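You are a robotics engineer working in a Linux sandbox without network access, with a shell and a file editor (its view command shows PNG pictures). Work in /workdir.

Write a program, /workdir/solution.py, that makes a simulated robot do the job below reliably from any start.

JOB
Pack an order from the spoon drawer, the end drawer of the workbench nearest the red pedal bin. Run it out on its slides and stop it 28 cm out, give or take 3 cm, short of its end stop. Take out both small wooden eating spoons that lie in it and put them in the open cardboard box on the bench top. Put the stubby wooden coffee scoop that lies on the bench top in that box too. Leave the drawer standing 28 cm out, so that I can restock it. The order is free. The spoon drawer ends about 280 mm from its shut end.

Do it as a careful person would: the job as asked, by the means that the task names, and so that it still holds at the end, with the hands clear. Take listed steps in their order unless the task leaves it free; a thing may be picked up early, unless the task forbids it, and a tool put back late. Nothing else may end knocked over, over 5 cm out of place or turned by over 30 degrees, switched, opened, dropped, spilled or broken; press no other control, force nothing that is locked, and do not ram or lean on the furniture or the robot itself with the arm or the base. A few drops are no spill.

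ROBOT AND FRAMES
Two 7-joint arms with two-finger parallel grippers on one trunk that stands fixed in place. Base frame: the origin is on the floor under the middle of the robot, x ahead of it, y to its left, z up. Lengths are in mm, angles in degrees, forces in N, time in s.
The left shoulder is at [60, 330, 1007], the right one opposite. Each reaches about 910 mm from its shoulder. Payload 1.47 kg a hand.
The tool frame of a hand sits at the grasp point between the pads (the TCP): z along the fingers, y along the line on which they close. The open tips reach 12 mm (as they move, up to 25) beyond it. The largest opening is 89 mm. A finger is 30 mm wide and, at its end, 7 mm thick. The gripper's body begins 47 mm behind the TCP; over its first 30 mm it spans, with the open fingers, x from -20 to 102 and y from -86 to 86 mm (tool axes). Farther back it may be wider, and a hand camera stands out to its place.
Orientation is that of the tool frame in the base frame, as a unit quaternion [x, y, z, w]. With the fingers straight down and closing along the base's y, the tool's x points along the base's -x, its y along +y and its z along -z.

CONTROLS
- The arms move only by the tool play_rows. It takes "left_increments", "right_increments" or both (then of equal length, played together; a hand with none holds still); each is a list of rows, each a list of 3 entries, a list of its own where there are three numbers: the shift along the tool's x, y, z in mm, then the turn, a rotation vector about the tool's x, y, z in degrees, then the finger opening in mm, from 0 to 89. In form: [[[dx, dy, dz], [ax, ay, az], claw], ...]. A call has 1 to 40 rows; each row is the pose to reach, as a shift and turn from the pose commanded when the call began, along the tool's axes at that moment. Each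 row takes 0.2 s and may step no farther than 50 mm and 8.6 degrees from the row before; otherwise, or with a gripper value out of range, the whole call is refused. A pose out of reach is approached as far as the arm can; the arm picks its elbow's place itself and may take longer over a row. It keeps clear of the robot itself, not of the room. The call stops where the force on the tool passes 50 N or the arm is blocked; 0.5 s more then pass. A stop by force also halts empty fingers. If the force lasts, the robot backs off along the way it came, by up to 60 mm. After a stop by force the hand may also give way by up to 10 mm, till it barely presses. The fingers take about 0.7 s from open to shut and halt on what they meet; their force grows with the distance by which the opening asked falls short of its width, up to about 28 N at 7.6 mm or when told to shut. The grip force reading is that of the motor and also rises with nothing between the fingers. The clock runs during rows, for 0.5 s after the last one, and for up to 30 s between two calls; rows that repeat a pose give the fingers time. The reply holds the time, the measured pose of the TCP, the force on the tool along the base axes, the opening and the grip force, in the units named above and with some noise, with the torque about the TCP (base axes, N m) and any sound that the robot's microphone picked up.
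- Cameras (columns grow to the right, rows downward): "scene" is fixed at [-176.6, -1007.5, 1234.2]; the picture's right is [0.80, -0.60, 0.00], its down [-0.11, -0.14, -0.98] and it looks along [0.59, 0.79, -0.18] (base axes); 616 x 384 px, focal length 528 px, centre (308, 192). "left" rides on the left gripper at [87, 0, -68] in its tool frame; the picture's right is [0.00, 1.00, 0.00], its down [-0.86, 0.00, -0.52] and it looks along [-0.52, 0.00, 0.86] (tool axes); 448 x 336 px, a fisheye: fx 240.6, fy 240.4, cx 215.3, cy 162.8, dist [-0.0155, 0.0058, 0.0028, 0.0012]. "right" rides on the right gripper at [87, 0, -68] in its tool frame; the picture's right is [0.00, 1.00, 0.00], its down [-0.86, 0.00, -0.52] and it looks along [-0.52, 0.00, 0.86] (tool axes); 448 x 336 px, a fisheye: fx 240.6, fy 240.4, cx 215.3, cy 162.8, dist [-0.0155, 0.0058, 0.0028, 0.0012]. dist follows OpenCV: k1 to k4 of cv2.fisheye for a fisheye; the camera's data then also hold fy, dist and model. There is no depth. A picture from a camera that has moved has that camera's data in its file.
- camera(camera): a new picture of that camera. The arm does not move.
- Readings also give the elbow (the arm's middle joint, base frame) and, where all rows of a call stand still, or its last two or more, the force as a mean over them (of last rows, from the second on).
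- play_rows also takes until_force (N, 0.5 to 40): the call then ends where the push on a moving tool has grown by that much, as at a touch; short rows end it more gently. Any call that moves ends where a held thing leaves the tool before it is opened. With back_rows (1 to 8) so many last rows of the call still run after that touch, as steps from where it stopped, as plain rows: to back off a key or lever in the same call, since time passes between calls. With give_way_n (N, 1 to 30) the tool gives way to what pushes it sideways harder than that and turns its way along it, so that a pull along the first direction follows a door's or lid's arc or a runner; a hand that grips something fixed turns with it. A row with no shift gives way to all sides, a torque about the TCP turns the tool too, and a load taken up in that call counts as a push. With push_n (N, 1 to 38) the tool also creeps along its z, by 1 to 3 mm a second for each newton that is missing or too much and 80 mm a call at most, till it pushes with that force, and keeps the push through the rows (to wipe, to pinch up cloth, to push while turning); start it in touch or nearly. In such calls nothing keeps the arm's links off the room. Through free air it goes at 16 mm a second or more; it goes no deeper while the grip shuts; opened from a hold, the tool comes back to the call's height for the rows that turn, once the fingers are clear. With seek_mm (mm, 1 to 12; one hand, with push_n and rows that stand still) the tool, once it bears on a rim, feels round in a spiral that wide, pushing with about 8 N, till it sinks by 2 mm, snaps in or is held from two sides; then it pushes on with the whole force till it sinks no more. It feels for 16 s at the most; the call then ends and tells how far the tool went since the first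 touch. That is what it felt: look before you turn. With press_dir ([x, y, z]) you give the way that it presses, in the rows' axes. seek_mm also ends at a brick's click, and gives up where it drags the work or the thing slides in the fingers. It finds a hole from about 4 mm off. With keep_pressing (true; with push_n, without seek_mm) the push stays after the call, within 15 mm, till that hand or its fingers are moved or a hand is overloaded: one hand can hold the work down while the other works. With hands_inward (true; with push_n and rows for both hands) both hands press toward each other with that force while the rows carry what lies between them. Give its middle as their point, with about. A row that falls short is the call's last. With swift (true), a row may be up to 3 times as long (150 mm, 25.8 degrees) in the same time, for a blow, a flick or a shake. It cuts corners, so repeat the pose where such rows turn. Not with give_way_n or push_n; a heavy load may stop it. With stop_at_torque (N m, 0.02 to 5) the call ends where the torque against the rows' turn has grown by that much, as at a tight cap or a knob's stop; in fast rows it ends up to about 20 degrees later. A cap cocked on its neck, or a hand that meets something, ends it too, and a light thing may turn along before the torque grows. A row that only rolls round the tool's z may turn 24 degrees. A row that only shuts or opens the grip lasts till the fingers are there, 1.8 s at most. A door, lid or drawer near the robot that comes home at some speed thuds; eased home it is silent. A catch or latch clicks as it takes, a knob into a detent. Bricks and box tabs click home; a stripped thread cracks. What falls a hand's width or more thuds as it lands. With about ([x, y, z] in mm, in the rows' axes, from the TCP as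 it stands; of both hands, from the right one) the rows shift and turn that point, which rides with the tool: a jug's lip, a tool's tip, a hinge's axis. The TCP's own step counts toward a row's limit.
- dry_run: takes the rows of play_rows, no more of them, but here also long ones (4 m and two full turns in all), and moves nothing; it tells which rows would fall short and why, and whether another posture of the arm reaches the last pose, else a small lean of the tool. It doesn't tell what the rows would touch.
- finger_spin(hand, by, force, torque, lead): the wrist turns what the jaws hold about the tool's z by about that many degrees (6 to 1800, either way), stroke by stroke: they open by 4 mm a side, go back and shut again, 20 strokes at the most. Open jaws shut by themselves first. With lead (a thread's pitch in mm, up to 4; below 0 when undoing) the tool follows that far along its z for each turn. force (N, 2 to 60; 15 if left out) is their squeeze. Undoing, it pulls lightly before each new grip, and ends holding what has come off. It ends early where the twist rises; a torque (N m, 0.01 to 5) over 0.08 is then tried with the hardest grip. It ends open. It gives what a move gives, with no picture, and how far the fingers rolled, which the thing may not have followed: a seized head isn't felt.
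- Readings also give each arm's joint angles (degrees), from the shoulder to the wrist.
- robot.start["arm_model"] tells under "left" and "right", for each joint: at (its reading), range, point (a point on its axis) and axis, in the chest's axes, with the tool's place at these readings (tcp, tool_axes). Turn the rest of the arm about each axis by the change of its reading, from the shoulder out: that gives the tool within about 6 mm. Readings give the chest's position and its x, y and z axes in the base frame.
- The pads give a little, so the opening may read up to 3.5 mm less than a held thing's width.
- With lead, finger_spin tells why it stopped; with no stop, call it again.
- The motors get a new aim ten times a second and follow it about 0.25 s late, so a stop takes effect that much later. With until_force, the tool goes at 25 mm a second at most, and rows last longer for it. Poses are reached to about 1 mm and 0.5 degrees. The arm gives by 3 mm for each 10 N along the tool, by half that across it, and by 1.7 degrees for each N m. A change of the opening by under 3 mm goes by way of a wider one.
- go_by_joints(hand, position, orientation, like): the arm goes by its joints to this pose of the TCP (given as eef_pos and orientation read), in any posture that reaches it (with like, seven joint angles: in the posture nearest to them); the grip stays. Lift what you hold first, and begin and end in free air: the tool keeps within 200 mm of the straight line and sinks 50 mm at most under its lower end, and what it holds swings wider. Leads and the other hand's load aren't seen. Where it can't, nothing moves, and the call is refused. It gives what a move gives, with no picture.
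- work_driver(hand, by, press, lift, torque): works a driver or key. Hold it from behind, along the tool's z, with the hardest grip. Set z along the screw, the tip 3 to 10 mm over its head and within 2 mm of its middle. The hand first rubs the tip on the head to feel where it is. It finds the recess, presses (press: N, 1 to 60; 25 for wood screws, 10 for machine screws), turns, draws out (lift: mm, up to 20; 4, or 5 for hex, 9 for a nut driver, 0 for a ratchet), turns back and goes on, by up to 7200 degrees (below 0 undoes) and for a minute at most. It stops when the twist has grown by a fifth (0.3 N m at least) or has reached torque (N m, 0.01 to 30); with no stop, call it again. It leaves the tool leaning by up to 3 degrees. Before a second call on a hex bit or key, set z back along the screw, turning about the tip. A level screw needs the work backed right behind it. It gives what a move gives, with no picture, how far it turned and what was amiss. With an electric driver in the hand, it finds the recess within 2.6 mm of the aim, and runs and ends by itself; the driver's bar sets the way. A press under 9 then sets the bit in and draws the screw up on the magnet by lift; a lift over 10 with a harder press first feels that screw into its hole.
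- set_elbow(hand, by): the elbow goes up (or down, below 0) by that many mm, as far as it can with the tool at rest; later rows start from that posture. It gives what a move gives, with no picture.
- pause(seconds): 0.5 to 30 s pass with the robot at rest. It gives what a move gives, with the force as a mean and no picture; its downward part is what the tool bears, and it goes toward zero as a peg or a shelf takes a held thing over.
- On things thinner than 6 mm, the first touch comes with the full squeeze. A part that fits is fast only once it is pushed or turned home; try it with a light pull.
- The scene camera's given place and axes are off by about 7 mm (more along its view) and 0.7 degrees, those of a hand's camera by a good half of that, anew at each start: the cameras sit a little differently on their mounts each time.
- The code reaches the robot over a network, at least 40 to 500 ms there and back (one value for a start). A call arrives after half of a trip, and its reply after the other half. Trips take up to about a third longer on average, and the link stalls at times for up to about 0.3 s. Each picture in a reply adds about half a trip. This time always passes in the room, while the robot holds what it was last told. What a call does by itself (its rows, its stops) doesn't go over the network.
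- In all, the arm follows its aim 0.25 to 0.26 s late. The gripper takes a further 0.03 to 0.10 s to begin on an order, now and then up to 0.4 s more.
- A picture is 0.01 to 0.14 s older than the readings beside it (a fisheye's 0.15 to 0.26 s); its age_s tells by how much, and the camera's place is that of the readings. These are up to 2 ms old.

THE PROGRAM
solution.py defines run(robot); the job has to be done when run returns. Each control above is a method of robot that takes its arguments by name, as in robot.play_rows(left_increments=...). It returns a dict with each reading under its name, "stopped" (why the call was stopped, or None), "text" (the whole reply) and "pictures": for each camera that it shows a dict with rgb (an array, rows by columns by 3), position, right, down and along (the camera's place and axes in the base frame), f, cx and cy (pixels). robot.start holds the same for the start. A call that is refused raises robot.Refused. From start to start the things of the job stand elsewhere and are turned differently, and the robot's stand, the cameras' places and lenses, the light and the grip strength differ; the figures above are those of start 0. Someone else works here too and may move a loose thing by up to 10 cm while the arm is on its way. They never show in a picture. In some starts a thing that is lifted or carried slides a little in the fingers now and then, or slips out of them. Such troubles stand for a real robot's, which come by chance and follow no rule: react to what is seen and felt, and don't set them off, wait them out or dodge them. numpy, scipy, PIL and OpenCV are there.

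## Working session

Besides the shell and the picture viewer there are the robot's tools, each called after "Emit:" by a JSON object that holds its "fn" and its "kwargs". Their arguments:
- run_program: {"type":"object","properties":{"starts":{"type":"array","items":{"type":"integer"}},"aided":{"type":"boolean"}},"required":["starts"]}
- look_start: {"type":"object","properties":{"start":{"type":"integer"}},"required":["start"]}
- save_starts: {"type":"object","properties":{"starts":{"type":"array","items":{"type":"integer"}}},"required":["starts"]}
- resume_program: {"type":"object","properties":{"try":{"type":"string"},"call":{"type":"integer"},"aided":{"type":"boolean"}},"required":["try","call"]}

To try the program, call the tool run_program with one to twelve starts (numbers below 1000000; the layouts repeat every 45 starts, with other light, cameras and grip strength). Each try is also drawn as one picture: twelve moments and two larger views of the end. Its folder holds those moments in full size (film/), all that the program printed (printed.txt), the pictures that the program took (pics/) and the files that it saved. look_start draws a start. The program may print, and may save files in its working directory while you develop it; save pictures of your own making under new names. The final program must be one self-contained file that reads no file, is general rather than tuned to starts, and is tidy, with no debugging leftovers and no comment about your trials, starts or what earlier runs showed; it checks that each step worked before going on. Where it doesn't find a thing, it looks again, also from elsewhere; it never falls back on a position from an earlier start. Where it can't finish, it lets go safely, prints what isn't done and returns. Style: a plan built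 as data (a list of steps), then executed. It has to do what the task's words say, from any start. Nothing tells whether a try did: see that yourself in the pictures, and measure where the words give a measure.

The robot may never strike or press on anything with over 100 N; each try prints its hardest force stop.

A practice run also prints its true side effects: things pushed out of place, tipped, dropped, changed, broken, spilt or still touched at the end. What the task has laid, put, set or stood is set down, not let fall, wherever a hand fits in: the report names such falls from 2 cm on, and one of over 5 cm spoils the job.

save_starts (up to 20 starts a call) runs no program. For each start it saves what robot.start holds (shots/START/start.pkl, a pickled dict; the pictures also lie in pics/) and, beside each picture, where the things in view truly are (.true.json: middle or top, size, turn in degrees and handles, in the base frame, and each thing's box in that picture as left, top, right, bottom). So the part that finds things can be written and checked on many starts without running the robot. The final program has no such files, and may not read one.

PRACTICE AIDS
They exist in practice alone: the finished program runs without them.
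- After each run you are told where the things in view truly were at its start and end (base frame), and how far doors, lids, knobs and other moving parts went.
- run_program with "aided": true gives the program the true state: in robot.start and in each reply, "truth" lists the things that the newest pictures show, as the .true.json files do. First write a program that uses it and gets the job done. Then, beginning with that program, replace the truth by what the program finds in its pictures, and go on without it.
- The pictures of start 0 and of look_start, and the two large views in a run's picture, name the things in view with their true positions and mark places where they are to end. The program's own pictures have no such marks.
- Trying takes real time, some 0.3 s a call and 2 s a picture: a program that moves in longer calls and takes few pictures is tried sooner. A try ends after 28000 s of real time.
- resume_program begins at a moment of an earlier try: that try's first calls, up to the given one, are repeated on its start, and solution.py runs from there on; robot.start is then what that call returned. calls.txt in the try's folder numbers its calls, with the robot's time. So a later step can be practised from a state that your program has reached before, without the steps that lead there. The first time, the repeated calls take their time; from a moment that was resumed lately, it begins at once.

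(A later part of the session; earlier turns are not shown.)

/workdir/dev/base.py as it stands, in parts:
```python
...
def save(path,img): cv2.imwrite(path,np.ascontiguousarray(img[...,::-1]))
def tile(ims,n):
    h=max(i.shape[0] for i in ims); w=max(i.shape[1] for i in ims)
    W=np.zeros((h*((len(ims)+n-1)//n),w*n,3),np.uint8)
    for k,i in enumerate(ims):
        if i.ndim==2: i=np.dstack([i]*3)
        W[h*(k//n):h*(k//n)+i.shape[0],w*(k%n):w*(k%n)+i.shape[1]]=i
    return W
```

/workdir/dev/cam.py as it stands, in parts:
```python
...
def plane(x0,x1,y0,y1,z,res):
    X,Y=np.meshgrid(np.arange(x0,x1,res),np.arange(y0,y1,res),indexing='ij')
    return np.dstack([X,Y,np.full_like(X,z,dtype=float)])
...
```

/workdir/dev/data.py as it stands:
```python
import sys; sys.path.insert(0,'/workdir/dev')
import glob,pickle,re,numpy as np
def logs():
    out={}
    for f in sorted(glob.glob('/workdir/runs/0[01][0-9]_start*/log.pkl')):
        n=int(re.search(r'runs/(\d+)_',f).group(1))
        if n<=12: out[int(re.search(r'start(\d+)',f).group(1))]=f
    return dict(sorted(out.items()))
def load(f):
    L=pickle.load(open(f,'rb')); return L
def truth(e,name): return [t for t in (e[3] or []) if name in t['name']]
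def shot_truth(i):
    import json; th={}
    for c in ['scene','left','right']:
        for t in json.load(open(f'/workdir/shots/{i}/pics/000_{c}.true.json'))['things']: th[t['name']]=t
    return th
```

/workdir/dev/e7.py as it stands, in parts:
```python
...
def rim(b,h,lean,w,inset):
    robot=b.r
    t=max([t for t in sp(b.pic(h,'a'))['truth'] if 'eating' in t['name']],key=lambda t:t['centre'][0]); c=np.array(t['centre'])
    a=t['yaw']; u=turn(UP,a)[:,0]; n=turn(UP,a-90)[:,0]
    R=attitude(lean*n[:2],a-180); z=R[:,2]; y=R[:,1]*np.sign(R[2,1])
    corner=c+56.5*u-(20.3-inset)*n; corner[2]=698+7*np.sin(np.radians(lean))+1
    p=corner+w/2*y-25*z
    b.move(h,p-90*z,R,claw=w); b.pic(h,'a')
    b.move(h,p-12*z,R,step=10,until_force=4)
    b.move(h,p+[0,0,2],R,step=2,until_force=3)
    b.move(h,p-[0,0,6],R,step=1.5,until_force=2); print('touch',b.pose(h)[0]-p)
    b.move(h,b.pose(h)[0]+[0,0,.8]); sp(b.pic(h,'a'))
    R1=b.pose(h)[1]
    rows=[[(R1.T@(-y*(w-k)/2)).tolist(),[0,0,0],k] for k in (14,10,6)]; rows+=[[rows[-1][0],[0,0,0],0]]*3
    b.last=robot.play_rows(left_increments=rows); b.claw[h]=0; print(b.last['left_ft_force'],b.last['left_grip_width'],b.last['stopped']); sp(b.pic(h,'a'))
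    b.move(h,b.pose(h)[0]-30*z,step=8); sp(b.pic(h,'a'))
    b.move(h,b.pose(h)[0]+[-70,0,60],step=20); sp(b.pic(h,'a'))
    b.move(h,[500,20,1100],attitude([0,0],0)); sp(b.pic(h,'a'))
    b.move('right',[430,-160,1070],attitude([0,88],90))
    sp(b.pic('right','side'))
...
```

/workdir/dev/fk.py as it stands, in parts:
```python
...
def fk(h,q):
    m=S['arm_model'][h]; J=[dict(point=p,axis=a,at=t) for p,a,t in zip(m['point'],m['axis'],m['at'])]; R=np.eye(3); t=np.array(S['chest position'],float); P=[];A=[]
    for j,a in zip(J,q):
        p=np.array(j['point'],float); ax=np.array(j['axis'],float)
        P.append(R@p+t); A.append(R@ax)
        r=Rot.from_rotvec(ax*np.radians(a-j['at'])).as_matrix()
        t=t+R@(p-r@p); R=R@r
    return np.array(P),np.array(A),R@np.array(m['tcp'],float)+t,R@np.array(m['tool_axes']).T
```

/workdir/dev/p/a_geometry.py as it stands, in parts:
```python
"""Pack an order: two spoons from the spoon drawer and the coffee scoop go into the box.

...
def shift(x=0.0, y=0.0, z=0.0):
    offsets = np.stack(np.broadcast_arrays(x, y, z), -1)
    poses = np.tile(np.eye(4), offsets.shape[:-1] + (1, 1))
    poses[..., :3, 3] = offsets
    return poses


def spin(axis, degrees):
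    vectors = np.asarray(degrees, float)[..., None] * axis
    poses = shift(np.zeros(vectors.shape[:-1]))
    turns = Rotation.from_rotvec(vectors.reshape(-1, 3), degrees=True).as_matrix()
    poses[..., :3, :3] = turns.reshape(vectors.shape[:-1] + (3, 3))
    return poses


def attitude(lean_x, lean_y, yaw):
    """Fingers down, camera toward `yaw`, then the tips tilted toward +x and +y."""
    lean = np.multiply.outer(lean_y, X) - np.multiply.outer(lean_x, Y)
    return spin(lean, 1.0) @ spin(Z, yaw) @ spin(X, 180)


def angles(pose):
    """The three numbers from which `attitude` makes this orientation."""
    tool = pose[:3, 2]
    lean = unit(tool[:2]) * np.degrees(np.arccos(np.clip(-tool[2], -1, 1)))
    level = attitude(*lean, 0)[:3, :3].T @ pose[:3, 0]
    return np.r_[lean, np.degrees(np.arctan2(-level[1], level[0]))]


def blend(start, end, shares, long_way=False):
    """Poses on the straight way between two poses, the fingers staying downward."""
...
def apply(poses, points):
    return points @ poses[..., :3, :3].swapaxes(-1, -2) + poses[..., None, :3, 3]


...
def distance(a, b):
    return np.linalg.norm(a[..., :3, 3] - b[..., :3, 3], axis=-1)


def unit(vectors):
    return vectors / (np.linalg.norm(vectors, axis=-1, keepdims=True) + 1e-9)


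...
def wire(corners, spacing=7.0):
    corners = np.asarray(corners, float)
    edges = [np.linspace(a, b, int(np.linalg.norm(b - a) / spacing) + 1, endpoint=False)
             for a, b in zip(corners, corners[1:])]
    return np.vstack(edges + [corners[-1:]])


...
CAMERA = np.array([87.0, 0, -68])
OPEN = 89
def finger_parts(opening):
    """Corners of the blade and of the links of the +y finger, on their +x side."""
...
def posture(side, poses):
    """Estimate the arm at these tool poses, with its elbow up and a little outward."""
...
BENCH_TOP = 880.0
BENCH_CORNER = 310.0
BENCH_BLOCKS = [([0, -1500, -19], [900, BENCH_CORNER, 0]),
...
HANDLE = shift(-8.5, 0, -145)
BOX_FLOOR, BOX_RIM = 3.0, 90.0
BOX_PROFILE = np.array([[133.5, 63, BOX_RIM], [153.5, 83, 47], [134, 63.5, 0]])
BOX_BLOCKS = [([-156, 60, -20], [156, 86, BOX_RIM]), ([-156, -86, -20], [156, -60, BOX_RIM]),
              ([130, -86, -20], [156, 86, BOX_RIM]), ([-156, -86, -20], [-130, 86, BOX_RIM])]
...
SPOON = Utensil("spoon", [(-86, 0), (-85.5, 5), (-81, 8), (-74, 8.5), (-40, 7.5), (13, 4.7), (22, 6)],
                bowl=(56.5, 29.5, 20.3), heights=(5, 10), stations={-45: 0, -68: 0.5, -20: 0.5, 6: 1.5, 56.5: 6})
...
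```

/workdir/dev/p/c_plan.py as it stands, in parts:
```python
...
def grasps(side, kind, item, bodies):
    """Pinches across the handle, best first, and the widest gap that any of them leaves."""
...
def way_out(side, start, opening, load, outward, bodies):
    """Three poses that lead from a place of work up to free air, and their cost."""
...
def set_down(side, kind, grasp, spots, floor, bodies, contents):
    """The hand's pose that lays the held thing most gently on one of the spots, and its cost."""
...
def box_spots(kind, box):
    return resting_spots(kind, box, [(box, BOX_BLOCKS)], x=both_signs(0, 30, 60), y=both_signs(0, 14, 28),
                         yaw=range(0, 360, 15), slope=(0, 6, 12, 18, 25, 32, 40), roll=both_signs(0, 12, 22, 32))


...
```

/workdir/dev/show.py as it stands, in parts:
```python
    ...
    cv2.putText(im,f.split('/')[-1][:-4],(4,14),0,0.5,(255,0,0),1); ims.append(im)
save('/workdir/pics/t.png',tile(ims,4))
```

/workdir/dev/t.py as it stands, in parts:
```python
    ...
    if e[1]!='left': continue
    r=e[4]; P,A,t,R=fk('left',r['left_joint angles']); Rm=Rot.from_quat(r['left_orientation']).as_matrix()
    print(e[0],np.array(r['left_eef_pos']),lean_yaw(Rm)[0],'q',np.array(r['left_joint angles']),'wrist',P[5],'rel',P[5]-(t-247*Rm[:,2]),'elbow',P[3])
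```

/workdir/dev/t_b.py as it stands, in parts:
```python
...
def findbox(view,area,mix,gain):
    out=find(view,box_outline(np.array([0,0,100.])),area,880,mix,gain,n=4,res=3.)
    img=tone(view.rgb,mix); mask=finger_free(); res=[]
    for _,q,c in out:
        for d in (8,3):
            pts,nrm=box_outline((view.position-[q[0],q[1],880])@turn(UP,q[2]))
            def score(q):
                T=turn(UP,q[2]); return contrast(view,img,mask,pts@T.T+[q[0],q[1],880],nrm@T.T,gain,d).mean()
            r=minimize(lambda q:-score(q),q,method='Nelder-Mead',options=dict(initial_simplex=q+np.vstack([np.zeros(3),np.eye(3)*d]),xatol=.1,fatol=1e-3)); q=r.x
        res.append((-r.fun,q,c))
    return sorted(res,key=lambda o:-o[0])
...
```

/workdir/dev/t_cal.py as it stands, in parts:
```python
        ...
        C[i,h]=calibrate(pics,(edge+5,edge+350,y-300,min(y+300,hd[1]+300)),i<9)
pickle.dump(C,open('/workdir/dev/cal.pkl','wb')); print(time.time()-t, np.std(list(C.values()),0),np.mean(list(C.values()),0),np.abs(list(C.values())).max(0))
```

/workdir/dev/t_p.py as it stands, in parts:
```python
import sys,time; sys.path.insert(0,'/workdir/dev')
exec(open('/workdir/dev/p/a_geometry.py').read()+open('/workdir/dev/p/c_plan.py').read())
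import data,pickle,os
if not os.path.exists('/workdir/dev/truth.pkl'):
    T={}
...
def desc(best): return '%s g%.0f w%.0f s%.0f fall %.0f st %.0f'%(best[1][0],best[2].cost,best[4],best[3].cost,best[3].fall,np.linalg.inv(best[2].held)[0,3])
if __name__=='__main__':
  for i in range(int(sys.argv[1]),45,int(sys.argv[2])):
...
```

```bash
cd /workdir/dev/p; cat > b_vision.py <<'E'
# --------------------------------------------------------------------------- seeing


class View:
    """A fisheye picture from a hand, with the camera's mounting error taken out."""

    def __init__(self, picture, tool, opening, mount_error):
        self.rgb = picture["rgb"]
        self.given = (np.asarray(picture["position"], float),
                      np.column_stack([picture[key] for key in ("right", "down", "along")]))
        self.focal = np.array([picture["f"], picture["fy"]])
        self.centre = np.array([picture["cx"], picture["cy"]])
        self.lens = np.r_[np.asarray(picture["dist"])[::-1], 1.0]
        self.correct(mount_error)
        self.free = np.zeros(self.rgb.shape[:2], np.uint8)
        cv2.circle(self.free, np.int32(self.centre).tolist(), 250, 1, -1)
        for part in finger_parts(opening):
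            for mirror in (1, -1):
                corners = np.vstack([part, part * [-1, 1, 1]]) * [1, mirror, 1]
                hull = cv2.convexHull(np.int32(self.project(apply(tool, corners))))
                cv2.fillConvexPoly(self.free, hull, 0)
        self.free[-26:] = 0
        self.free = cv2.erode(self.free, np.ones((13, 13)))

    def correct(self, mount_error):
        position, axes = self.given
        self.position = position + axes @ mount_error[:3]
        self.axes = axes @ spin(mount_error[3:], 1.0)[:3, :3]

    def project(self, points):
        local = (points - self.position) @ self.axes
        radius = np.hypot(local[..., 0], local[..., 1]) + 1e-9
        angle = np.minimum(np.arctan2(radius, local[..., 2]), 1.4)
        scale = angle * np.polyval(self.lens, angle ** 2) / radius
        return self.centre + self.focal * local[..., :2] * scale[..., None]

    def on_plane(self, pixels, height):
        flat = (pixels - self.centre) / self.focal
        angle = bent = np.linalg.norm(flat, axis=-1, keepdims=True)
        for _ in range(4):
            angle = bent / np.polyval(self.lens, angle ** 2)
        rays = np.concatenate([unit(flat) * np.sin(angle), np.cos(angle)], -1) @ self.axes.T
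        return self.position + rays * (height - self.position[2]) / rays[..., 2:]

    def sample(self, image, points):
        pixels = self.project(points).astype(np.float32)
        return cv2.remap(image, pixels[..., 0], pixels[..., 1], cv2.INTER_LINEAR)

    def tone(self, mix):
        """A mix of the colours' logarithms: its steps do not depend on the light."""
        return cv2.GaussianBlur(np.log(self.rgb.astype(np.float32) + 8) @ np.float32(mix), (0, 0), 0.6)


def raster(area, height, cell):
    x, y = np.meshgrid(np.arange(*area[:2], cell), np.arange(*area[2:], cell), indexing="ij")
    return np.dstack([x, y, np.full(x.shape, float(height))])


@dataclass
class Pattern:
    """An outline to look for. Its normals point to where the tone is higher."""
    outline: object
    mix: tuple
    spans: tuple = (1.5,)
    cell: float = 2.0
    yaws: range = range(0, 360, 4)
    least_score: float = 0.66


def edges(*lines):
    """A fixed outline of straight lines (start, end, normal)."""
    points = [wire(line[:2], 4.0) for line in lines]
    normals = [np.tile(line[2], (len(row), 1)) for line, row in zip(lines, points)]
    return lambda eye: (np.vstack(points), np.vstack(normals))


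def box_outline(eye):
    """Seen from the eye, each side of the box ends at its rim, its flap or its foot."""
    lines = []
    for axis, sideways in ((0, Y * (BOX_PROFILE[0, 1] - 6)), (1, X * (BOX_PROFILE[0, 0] - 6))):
        for normal in (np.eye(3)[axis], -np.eye(3)[axis]):
            corner = BOX_PROFILE[np.argmax((BOX_PROFILE[:, axis] - eye @ normal) / (eye[2] - BOX_PROFILE[:, 2]))]
            middle = normal * corner[axis] + Z * corner[2]
            lines.append((middle - sideways, middle + sideways, normal))
    return edges(*lines)(eye)


SQUARE_ON = range(-12, 13, 2)
BENCH_PATTERN = Pattern(edges(([0, -200, 0], [0, BENCH_CORNER, 0], X), ([0, BENCH_CORNER, 0], [260, BENCH_CORNER, 0], -Y)),
                        mix=(0, 4, 0), spans=(6, 2.5), cell=3.0, yaws=SQUARE_ON, least_score=0.6)
HANDLE_PATTERN = Pattern(edges(([-5, -58, 0], [-5, 58, 0], X), ([5, -58, 0], [5, 58, 0], -X),
                               *[([12, y + side * 5, 0], [30, y + side * 5, 0], -side * Y)
                                 for y in (-69, 69) for side in (-1, 1)]),
                         mix=(-8, 0, 8), yaws=range(1), least_score=0.5)
PANEL_PATTERN = Pattern(edges(([26, -185, -69], [26, 185, -69], X), ([44, -185, -69], [44, 185, -69], -X),
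                              ([28, 190, -69], [42, 190, -69], -Y), ([28, -190, -69], [42, -190, -69], Y)),
                        mix=(8, 0, -3), spans=(2.0,), yaws=range(1), least_score=0.5)
BOX_PATTERN = Pattern(box_outline, mix=(0, 0, 3), spans=(8, 3), cell=3.0, yaws=range(0, 180, 3), least_score=0.55)
ON_DARK, ON_PALE = (12, 0, -4), (24, 0, -16)


def locate(view, pattern, frame, area, count=3, least_seen=1.0):
    """Where the pattern lies within an area of the frame: (score, pose), best first.

    Outline that is hidden counts as missing, but for the share beyond `least_seen`.
    """
    image, cell = view.tone(pattern.mix), pattern.cell
    points, normals = pattern.outline(Z * (BOX_RIM + 1))
    reach = int(np.linalg.norm(points[:, :2], axis=1).max() / cell) + 2
    grid = raster(np.add(area, np.array([-1, 1, -1, 1]) * (reach + 1) * cell), points[:, 2].mean(), cell)
    flat = cv2.GaussianBlur(view.sample(image, apply(frame, grid)), (0, 0), 0.7)
    slope = np.dstack(np.gradient(flat)) * 4.5 / cell
    free = cv2.erode(view.sample(view.free, apply(frame, grid)), np.ones((3, 3)))
    slope = np.float32(unit(slope) * (np.tanh(np.linalg.norm(slope, axis=2)) * free)[..., None])
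    votes = []
    for turn in spin(Z, pattern.yaws):
        kernel = np.zeros((2 * reach + 1, 2 * reach + 1, 2), np.float32)
        rows, columns, _ = np.rint(apply(turn, points) / cell).astype(int).T + reach
        np.add.at(kernel, (rows, columns), apply(turn, normals)[:, :2])
        votes.append(cv2.matchTemplate(slope, kernel, cv2.TM_CCORR))
    best, best_yaw = np.max(votes, 0), np.argmax(votes, 0)

    def placed(guess):
        return frame @ shift(guess[0], guess[1]) @ spin(Z, guess[2])

    def misfit(guess, outline, span):
        sides = apply(placed(guess), np.stack([outline[0] + span * outline[1], outline[0] - span * outline[1]]))
        tones, seen = view.sample(image, sides), view.sample(view.free, sides).min(0)
        return -(np.tanh(tones[0] - tones[1]) * seen).sum() / max(seen.sum(), least_seen * len(seen))

    found = []
    for _ in range(count):
        row, column = np.unravel_index(best.argmax(), best.shape)
        guess = np.r_[grid[row + reach, column + reach, :2], pattern.yaws[best_yaw[row, column]]]
        best[max(row - 10, 0):row + 11, max(column - 10, 0):column + 11] = -np.inf
        for span in pattern.spans:
            outline = pattern.outline(apply(np.linalg.inv(placed(guess)), view.position[None])[0])
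            simplex = guess + np.vstack([np.zeros(3), np.diag([span, span, 1.5])])
            fit = minimize(misfit, guess, (outline, span), "Nelder-Mead",
                           options={"initial_simplex": simplex, "xatol": 0.1, "fatol": 1e-3})
            guess = fit.x
        if -fit.fun >= pattern.least_score:
            found.append((-fit.fun, placed(guess)))
    return sorted(found, key=lambda match: -match[0])


def matched_pixels(views, grid, reach, half=12):
    """Pixels at which pairs of views show the same patch of the grid's plane."""
    grains, usable, margin = [], [], half + reach
    for view in views:
        flat = view.sample(view.tone(Z), grid)
        grains.append(np.tanh(12 * (cv2.GaussianBlur(flat, (0, 0), 1) - cv2.GaussianBlur(flat, (0, 0), 5))))
        usable.append(cv2.erode(view.sample(view.free, grid), np.ones((2 * half + 1,) * 2)))
    for a in range(len(views)):
        for b in range(a):
            pairs = []
            for r, c in np.mgrid[margin:grid.shape[0] - margin:12, margin:grid.shape[1] - margin:12].reshape(2, -1).T:
                if not (usable[a][r, c] and usable[b][r, c]):
                    continue
                score = cv2.matchTemplate(grains[b][r - margin:r + margin + 1, c - margin:c + margin + 1],
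                                          grains[a][r - half:r + half + 1, c - half:c + half + 1], cv2.TM_CCOEFF_NORMED)
                i, j = np.unravel_index(score.argmax(), score.shape)
                if score[i, j] > 0.7 and 0 < min(i, j) and max(i, j) < 2 * reach:
                    before, at, after = np.c_[score[i - 1:i + 2, j], score[i, j - 1:j + 2]]
                    offset = [i - reach, j - reach] + (before - after) / np.minimum(2 * (before - 2 * at + after), -1e-6)
                    pairs.append((grid[r, c], grid[r, c] + offset @ [grid[1, 0] - grid[0, 0], grid[0, 1] - grid[0, 0]]))
            if pairs:
                pairs = np.array(pairs)
                yield views[a], views[b], views[a].project(pairs[:, 0]), views[b].project(pairs[:, 1])


def calibrate(views, grid):
    """The camera's mounting error that makes the views agree on the grain of the bench top."""
    def residuals(error, matches, scale):
        for view in views:
            view.correct(error)
        misses = [(b.project(a.on_plane(in_a, BENCH_TOP)) - in_b) / scale for a, b, in_a, in_b in matches]
        misses = np.vstack(misses + [np.zeros((1, 2))])
        robust = misses / np.sqrt(1 + (misses ** 2).sum(1, keepdims=True)) / 2
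        return np.r_[robust.ravel(), error[:3] / 2.5, error[3:] / 0.25]

    mount_error = np.zeros(6)
    for reach, scale in ((12, 2.0), (4, 0.5)):
        matches = list(matched_pixels(views, grid, reach))
        mount_error = least_squares(residuals, mount_error, args=(matches, scale)).x
        residuals(mount_error, matches, scale)
    return mount_error


E
cd /workdir; cat > dev/t_v.py <<'E'
import sys,time; sys.path.insert(0,'/workdir/dev')
exec(open('/workdir/dev/p/a_geometry.py').read()+open('/workdir/dev/p/b_vision.py').read())
import data,pickle,base,dataclasses
cal=pickle.load(open('/workdir/dev/cal.pkl','rb'))
def V(e,err):
    r=e[4]; h=e[1]; T=shift(*r[h+'_eef_pos']); T[:3,:3]=Rotation.from_quat(r[h+'_orientation']).as_matrix()
    return View(e[2],T,r[h+'_grip_width'],err)
def xyy(T): return np.r_[T[:2,3],np.degrees(np.arctan2(T[1,0],T[0,0]))]
def rep(n,A):
    A=np.array(A); print(n,'score min',np.sort(A[:,0])[:4].round(2),'med',np.median(A[:,0]).round(2),'mean',A[:,1:].mean(0).round(1),'sd',A[:,1:].std(0).round(1),'max',np.abs(A[:,1:]-A[:,1:].mean(0)).max(0).round(1))
if __name__=='__main__':
    R={k:[] for k in ('bench0','bench','handle','panel','cal')}; ims=[]
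    any_=lambda p: dataclasses.replace(p,least_score=0)
    for i,f in data.logs().items():
        L=data.load(f); hd=np.array(data.shot_truth(i)['spoon drawer']['handles'][0]); B=shift(hd[0]+8.5,hd[1],880)
        t0=time.time()
        s,p=locate(V(L[0],np.zeros(6)),any_(BENCH_PATTERN),shift(z=880),(500,750,-150,150))[0]; R['bench0'].append([s,*xyy(np.linalg.inv(B)@p)]); t1=time.time()
        vs=[V(e,np.zeros(6)) for e in L[:4]]; err=calibrate(vs,apply(B,raster((10,330,-100,300),0,1.5))); R['cal'].append([1,*(err-cal[i,'left'])]); t2=time.time()
        s,p=locate(vs[0],any_(BENCH_PATTERN),B,(-20,20,-20,20))[0]; R['bench'].append([s,*xyy(np.linalg.inv(B)@p)])
        e=[e for e in L if e[0]=='handle'][-1]; v=V(e,err); o=locate(v,any_(HANDLE_PATTERN),B@HANDLE,(-25,25,-25,25),least_seen=.7); s,p=o[0]; R['handle'].append([s,*xyy(np.linalg.inv(B@HANDLE)@p)])
        if i<3: ims.append(v.rgb//2+v.rgb//2*v.free[...,None])
        e=[e for e in L if e[0]=='drawer'][0]; now=data.truth(e,'spoon drawer')[0]['now']; v=V(e,err); s,p=locate(v,any_(PANEL_PATTERN),B,(-340,-200,-10,10),least_seen=.6)[0]; R['panel'].append([s,*xyy(np.linalg.inv(B@shift(-now))@p)])
        if i<3: ims.append(v.rgb//2+v.rgb//2*v.free[...,None])
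    print(t1-t0,t2-t1)
    for k in R: rep(k,R[k])
    base.save('pics/t.png',base.tile(ims,3))
E
python3 dev/t_v.py
```

```text
0.2025163173675537 1.024449348449707
bench0 score min [0.58 0.63 0.68 0.69] med 0.91 mean [-2.6 -0.7 -0.2] sd [ 3.8 27.5  0.6] max [ 10.3 180.1   3.2]
bench score min [0.48 0.62 0.68 0.69] med 0.91 mean [-3.8  1.8 -0.1] sd [1.8 1.2 0.4] max [5.9 4.  1.3]
handle score min [0.5  0.53 0.55 0.59] med 0.63 mean [-0.2  1.6  0. ] sd [0.8 0.8 0.6] max [2.4 1.6 1.3]
panel score min [0.83 0.83 0.84 0.84] med 0.87 mean [ 3.8 -0.5 -0. ] sd [0.7 0.9 0.1] max [2.4 2.1 0.4]
cal score min [1. 1. 1. 1.] med 1.0 mean [ 0.  -0.   0.7  0.   0.  -0.1] sd [0.2 0.4 1.1 0.1 0.  0.1] max [0.7 1.  2.2 0.2 0.1 0.3]
```

View /workdir/pics/t.png

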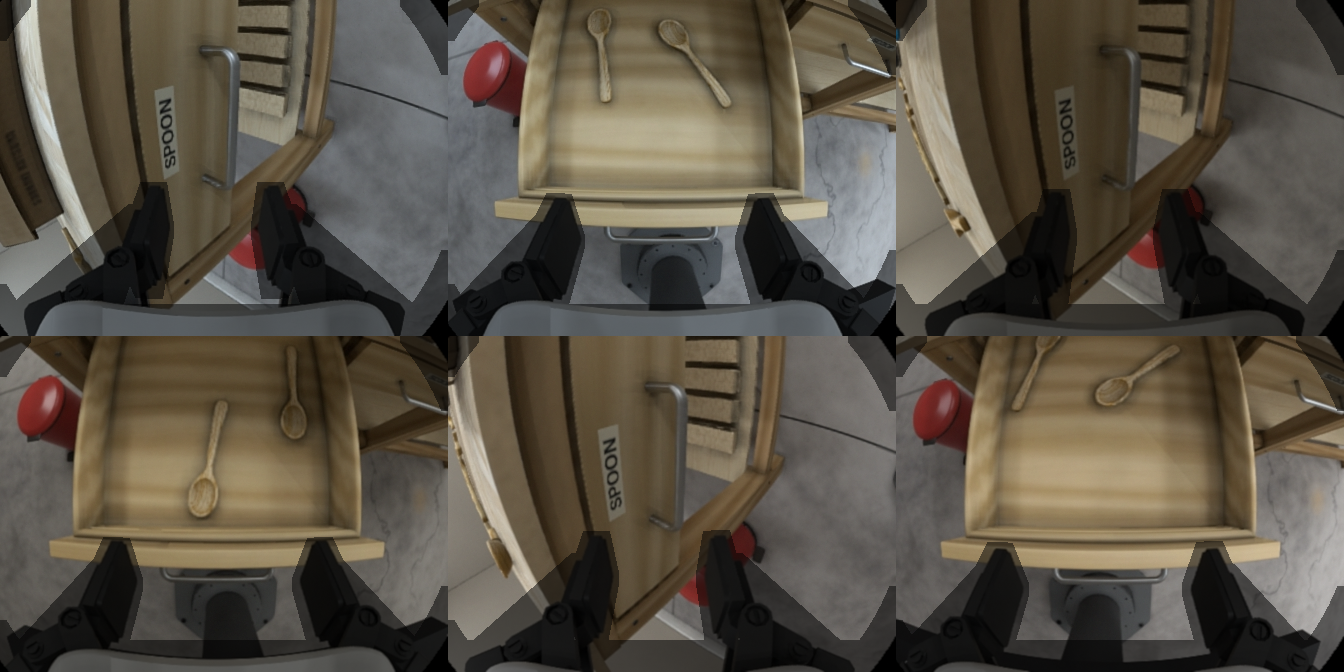

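```bash
cd /workdir; sed -i 's/for part in finger_parts(opening):/blade, links = finger_parts(opening)\n        for part in (blade, links[:-1]):/' dev/p/b_vision.py; cat > dev/t.py <<'E'
import sys; sys.path.insert(0,'/workdir/dev')
from t_v import *
R={k:[] for k in list(range(5))+['med']}; red=[]; ims=[]
P=Pattern(edges(([0, -350, 0], [0, BENCH_CORNER, 0], X), ([0, BENCH_CORNER, 0], [400, BENCH_CORNER, 0], -Y)),mix=(0, 3, 0), spans=(6, 2.5), cell=3.0, yaws=SQUARE_ON, least_score=0)
for i,f in data.logs().items():
    L=data.load(f); hd=np.array(data.shot_truth(i)['spoon drawer']['handles'][0]); B=shift(hd[0]+8.5,hd[1],880)
    v=V(L[0],np.zeros(6)); o=locate(v,P,shift(z=880),(500,750,-200,150),count=4); s,p=o[0]; R[4].append([s,*xyy(np.linalg.inv(B)@p)])
    if abs(R[4][-1][2])>15 or s<.66: print(i,[(round(s,2),xyy(np.linalg.inv(B)@p).round()) for s,p in o]); ims.append(v.rgb)
    c=v.sample(v.rgb,apply(B,raster((-200,300,310,560),0,4))).astype(float); red.append(((c[...,0]>1.8*c[...,1])&(c[...,0]>1.6*c[...,2])&(c[...,0]>40)).sum()*16)
    for k in range(4):
        s,p=locate(V(L[k],cal[i,'left']),P,B,(-15,15,-15,15),count=1,least_seen=.5)[0]; R[k].append([s,*xyy(np.linalg.inv(B)@p)])
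    R['med'].append(np.median([R[k][-1] for k in range(4)],0))
for k in R: rep(k,R[k])
print(sorted(red)[:5],np.median(red))
base.save('pics/t.png',base.tile(ims,3))
E
python3 dev/t.py | sed 's/np.float64//g'
```

```text
1 [((0.58), array([-2.,  2., -0.])), ((0.43), array([  -3., -177.,    0.])), ((0.43), array([  -2., -205.,    0.])), ((0.42), array([  -2., -116.,   -0.]))]
4 [((0.64), array([-5., -3., -1.])), ((0.47), array([  -6., -183.,    0.])), ((0.47), array([  -6., -123.,   -0.])), ((0.45), array([  -6., -209.,    0.]))]
9 [((0.58), array([-2., 14., -0.])), ((0.41), array([-2., 33., -1.])), ((0.4), array([  -3., -106.,   -0.])), ((0.35), array([  -3., -164.,   -0.]))]
13 [((0.46), array([-1., -1.,  0.])), ((0.42), array([   9., -190.,   -3.])), ((0.39), array([   7., -219.,   -2.])), ((0.38), array([  12., -101.,   -3.]))]
16 [((0.62), array([-6.,  8., -1.])), ((0.47), array([ -7., -69.,  -0.])), ((0.46), array([  -7., -170.,   -0.])), ((0.43), array([  -7., -105.,   -0.]))]
18 [((0.56), array([-2.,  4., -0.])), ((0.36), array([  -2., -174.,   -0.])), ((0.33), array([ -2., -13.,  -0.])), ((0.32), array([-2., 57., -0.]))]
29 [((0.57), array([-3.,  6., -0.])), ((0.39), array([  -2., -114.,   -0.])), ((0.39), array([  -2., -171.,    0.])), ((0.38), array([ -3., -71.,  -0.]))]
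32 [((0.52), array([3., 3., 0.])), ((0.37), array([ 185., -190.,   -6.])), ((0.31), array([ 3., 53.,  1.])), ((0.18), array([  5., 131.,   2.]))]
37 [((0.51), array([ 2., -1., -0.])), ((0.37), array([   2., -179.,    0.])), ((0.35), array([   2., -208.,    0.])), ((0.34), array([   2., -120.,    0.]))]
39 [((0.6), array([ 1.,  8., -0.])), ((0.41), array([   2., -114.,    0.])), ((0.4), array([ 2., 59., -0.])), ((0.39), array([  2., -44.,  -0.]))]
41 [((0.59), array([-1., -2.,  0.])), ((0.41), array([-2., 52.,  0.])), ((0.39), array([ -2., 139.,  -0.])), ((0.36), array([-2., 84.,  0.]))]
43 [((0.59), array([-4.,  2., -1.])), ((0.42), array([ -4., -44.,  -1.])), ((0.41), array([ -4., -75.,  -1.])), ((0.38), array([  -5., -110.,   -0.]))]
0 score min [0.46 0.51 0.52 0.56] med 0.72 mean [-4.3  2.4 -0.2] sd [1.3 1.1 0.2] max [3.7 2.9 0.8]
1 score min [0.45 0.49 0.51 0.51] med 0.65 mean [-3.4  2.1 -0. ] sd [0.9 0.9 0.2] max [3.2 1.8 0.7]
2 score min [0.44 0.46 0.46 0.47] med 0.62 mean [-3.2  1.8  0. ] sd [1.2 1.  0.3] max [4.2 2.4 1.4]
3 score min [0.33 0.39 0.39 0.45] med 0.66 mean [-3.3  1.1 -0.2] sd [1.8 1.9 0.9] max [ 7.7 11.2  5.3]
4 score min [0.46 0.51 0.52 0.56] med 0.72 mean [-3.   3.3 -0.2] sd [3.1 4.5 0.2] max [ 6.8 10.7  0.6]
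med score min [0.46 0.49 0.5  0.51] med 0.65 mean [-3.5  1.9 -0.1] sd [1.  0.9 0.2] max [2.9 2.1 0.6]
[np.int64(7728), np.int64(7856), np.int64(7872), np.int64(7920), np.int64(7936)] 10528.0
```

```bash
cd /workdir/dev/p; python3 - <<'E'
s=open('a_geometry.py').read()
a=s.index("BENCH_CORNER = 310.0"); b=s.index("BOX_FLOOR, BOX_RIM")
s=s[:a]+'''BENCH_CORNER = 312.0
BENCH_BLOCKS = [([0, -1500, -19], [900, BENCH_CORNER, 0]),
                ([28, -1500, -62], [900, 270, -19]),
                ([28, 190, -880], [900, 270, -19]),
                ([28, -1500, -880], [900, -190, -19]),
                ([-12, -600, -160], [28, -300, -130])]
DRAWER_FLOOR = -182.0
DRAWER_BLOCKS = [([-10, -190, -200], [51, 190, -69]),
                 ([51, -183, -200], [62, 183, -110]),
                 ([51, 171, -200], [460, 190, -110]),
                 ([51, -190, -200], [460, -171, -110]),
                 ([440, -190, -200], [460, 190, -110])]
HANDLE = shift(-5, 0, -145)
'''+s[b:]
open('a_geometry.py','w').write(s)
s=open('b_vision.py').read()
a=s.index("SQUARE_ON ="); b=s.index("BOX_PATTERN =")
s=s[:a]+'''BENCH_PATTERN = Pattern(edges(([0, -350, 0], [0, BENCH_CORNER, 0], X), ([0, BENCH_CORNER, 0], [400, BENCH_CORNER, 0], -Y)),
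                        mix=(0, 3, 0), spans=(6, 2.5), cell=3.0, yaws=range(-12, 13, 2), least_score=0.35)
HANDLE_PATTERN = Pattern(edges(([-5, -58, 0], [-5, 58, 0], X), ([5, -58, 0], [5, 58, 0], -X),
                               *[([12, y + side * 5, 0], [30, y + side * 5, 0], -side * Y)
                                 for y in (-67.5, 70.5) for side in (-1, 1)]),
                         mix=(-8, 0, 8), yaws=range(1), least_score=0.4)
PANEL_PATTERN = Pattern(edges(([33, -185, -69], [33, 185, -69], X), ([51, -185, -69], [51, 185, -69], -X),
                              ([35, 190, -69], [49, 190, -69], -Y), ([35, -190, -69], [49, -190, -69], Y)),
                        mix=(8, 0, -3), spans=(2.0,), yaws=range(1), least_score=0.6)
'''+s[b:]
open('b_vision.py','w').write(s)
E
cat > d_hand.py <<'E'
# --------------------------------------------------------------------------- moving


class Mishap(Exception):
    """One attempt went wrong; a fresh look and another attempt may mend it."""


class Hand:
    def __init__(self, robot, side):
        self.robot, self.side = robot, side
        self.reading = robot.start
        self.opening = OPEN
        self.load = np.zeros((0, 3))
        self.mount_error = None
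        self.outward = 1 if side == "left" else -1
        self.rest = shift(300, 480 * self.outward, 1250) @ attitude(0, 0, 0)

    @property
    def pose(self):
        pose = shift(*self.reading[self.side + "_eef_pos"])
        pose[:3, :3] = Rotation.from_quat(self.reading[self.side + "_orientation"]).as_matrix()
        return pose

    @property
    def width(self):
        return self.reading[self.side + "_grip_width"]

    def look(self):
        picture = self.robot.camera(camera=self.side)["pictures"][self.side]
        return View(picture, self.pose, self.width, np.zeros(6) if self.mount_error is None else self.mount_error)

    def unwind(self):
        """Go by the joints to the resting pose, the wrist in the middle of its range."""
        self.reading = self.robot.go_by_joints(
            hand=self.side, position=self.rest[:3, 3].tolist(),
            orientation=Rotation.from_matrix(self.rest[:3, :3]).as_quat().tolist(),
            like=[-32, 0, 0, 90, 0, 60, -32])

    def path(self, start, goal, shares):
        """Poses from start to goal, turning the way round that spares the wrist's stop."""
        paths = [blend(start, goal, np.linspace(0, 1, 25), long_way) for long_way in (False, True)]
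        rolls = [np.abs(np.unwrap(posture(self.side, poses).roll, period=360)).max() for poses in paths]
        return blend(start, goal, shares, rolls[0] > max(rolls[1], 185))

    def extent(self, start, goal):
        """Length and turn of the way from start to goal."""
        turns = Rotation.from_matrix(self.path(start, goal, np.linspace(0, 1, 9))[:, :3, :3])
        return distance(start, goal), 8 * np.degrees((turns[:-1].inv() * turns[1:]).magnitude().max())

    def rows(self, poses):
        steps = np.linalg.inv(self.pose) @ poses
        turns = Rotation.from_matrix(steps[:, :3, :3]).as_rotvec(degrees=True)
        rows = [[step[:3, 3].tolist(), turn.tolist(), float(self.opening)] for step, turn in zip(steps, turns)]
        return {self.side + "_increments": rows}

    def can_follow(self, poses):
        stops = [self.pose, *poses]
        legs = [self.path(a, b, np.linspace(0, 1, int(self.extent(a, b)[1] / 45) + 2)[1:]) for a, b in zip(stops, stops[1:])]
        try:
            return "fall short" not in self.robot.dry_run(**self.rows(np.vstack(legs)[:40]))["text"]
        except self.robot.Refused:
            return False

    def play(self, goal, step, **options):
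        """Go straight to the goal in rows of at most `step` mm; tell why it stopped, if it did."""
        length, turn = self.extent(self.pose, goal)
        eased = "until_force" not in options
        count = int((1.5 if eased else 1) * max(length / step, turn / 7.5)) + 1
        if count > 38:
            halfway = self.path(self.pose, goal, np.array([0.5]))[0]
            return self.play(halfway, step, **options) or self.play(goal, step, **options)
        shares = np.minimum(np.arange(1, count + 3) / count, 1)
        poses = self.path(self.pose, goal, shares ** 2 * (3 - 2 * shares) if eased else shares)
        self.reading = self.robot.play_rows(**self.rows(poses), **options)
        return self.reading["stopped"]

    def move(self, goal, step=40, **options):
        stopped = self.play(goal, step, **options)
        if not stopped and distance(self.pose, goal) > 4:
            stopped = self.play(goal, min(step, 10), **options)
        if stopped or distance(self.pose, goal) > 6:
            raise Mishap(f"the {self.side} hand did not arrive ({stopped or 'out of reach'})")

    def creep(self, goal):
        """Move among things: slowly, and no farther than to a light touch."""
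        self.move(goal, 20, until_force=6)

    def feel(self, depth, force=2.5, step=2):
        """Sink by at most this depth; tell whether something stopped the hand."""
        return bool(self.play(shift(z=-depth) @ self.pose, step, until_force=force))

    def grip(self, opening):
        self.opening = opening
        self.reading = self.robot.play_rows(**self.rows(np.stack([self.pose] * 4)))


def viewpoint(target, range_mm, lean_x, lean_y, yaw):
    """The tool's pose from which the target shows above the fingertips."""
    sight = np.array([-np.sin(np.radians(20)), 0, np.cos(np.radians(20))])
    return shift(*target) @ attitude(lean_x, lean_y, yaw) @ shift(*(-range_mm * sight - CAMERA))


E
cd /workdir; cat > dev/e8.py <<'E'
def tp(t,z): return shift(t['centre'][0],t['centre'][1],z)@spin(Z,t['yaw'])
def run(robot):
    h=Hand(robot,'left'); tr=robot.camera(camera='left')['truth']
    hd=[t for t in tr if 'spoon drawer' in t['name']][0]; bench=shift(hd['handles'][0][0]+5+hd['now'],hd['handles'][0][1],880); drawer=bench@shift(-hd['now'])
    box=shift(687,19,880)@spin(Z,BOXYAW)@shift(-2,2.75)
    bodies=[(bench,BENCH_BLOCKS),(drawer,DRAWER_BLOCKS),(box,BOX_BLOCKS)]
    spots=box_spots(SPOON,box)
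    for k,t in enumerate([t for t in tr if 'eating' in t['name']]):
        item=tp(t,698); G,_=grasps('left',SPOON,item,bodies)
        sp=spots
        if k==0:
            m=spots.poses[:,2,0]<-.55; sp=SimpleNamespace(poses=spots.poses[m],costs=spots.costs[m])
        for g in G:
            s=set_down('left',SPOON,g,sp,883,bodies[2:],[]); way,c=way_out('left',g.pose,g.opening,apply(g.held,SPOON.cloud),-X,bodies)
            if np.isfinite(s.cost+c): break
        print('plan',np.round(angles(g.pose)),g.opening,g.width,s.fall,np.round(angles(s.pose)),h.can_follow(way[::-1]+[g.pose]+way+[s.entry,s.pose]))
        h.opening=g.opening; h.move(shift(z=1090-h.pose[2,3])@h.pose); h.move(way[2]); h.creep(way[1]); h.look(); h.creep(way[0]); h.creep(shift(z=3)@g.pose)
        print('touch',h.feel(10),h.pose[2,3]-g.pose[2,3]); h.move(shift(z=1.2)@h.pose); h.grip(0); print('width',h.width)
        h.creep(way[0]); h.creep(way[1]); h.move(way[2]); h.move(s.entry@shift(z=-100)); h.look(); h.move(s.entry); h.look()
        if k==0:
            h.creep(shift(z=12)@s.pose); print('touch',h.feel(16),h.pose[2,3]-s.pose[2,3])
        else: h.creep(shift(z=45)@s.pose)
        print(s.fall,[(t['centre'],t['tilt']) for t in robot.camera(camera='left')['truth'] if 'eating' in t['name']])
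        h.grip(g.width+10); h.creep(s.entry); h.opening=89; h.move(viewpoint([687,19,883],300,30,-10,0)); print([(t['centre'],t['tilt']) for t in robot.camera(camera='left')['truth'] if 'eating' in t['name']])
E
python3 - <<'E'
import pickle
T=pickle.load(open('/workdir/dev/truth.pkl','rb')); print(T[10]['box'])
open('/workdir/solution.py','w').write(''.join(open('/workdir/dev/p/'+f).read() for f in ('a_geometry.py','b_vision.py','c_plan.py','d_hand.py'))+open('/workdir/dev/e8.py').read().replace('BOXYAW',str(T[10]['box']['yaw'])))
E
tail -3 runs/009_start10/calls.txt | cut -c1-150
```

```text
{'name': 'order box', 'centre': [687.0, 19.0, 925.0], 'size': [308.0, 167.0, 90.0], 'yaw': 88.0, 'tilt': 0, 'foot_top_z': [880.0, 970.0]}
40 91.1 s camera
41 92.9 s play_rows
42 93.0 s camera
```

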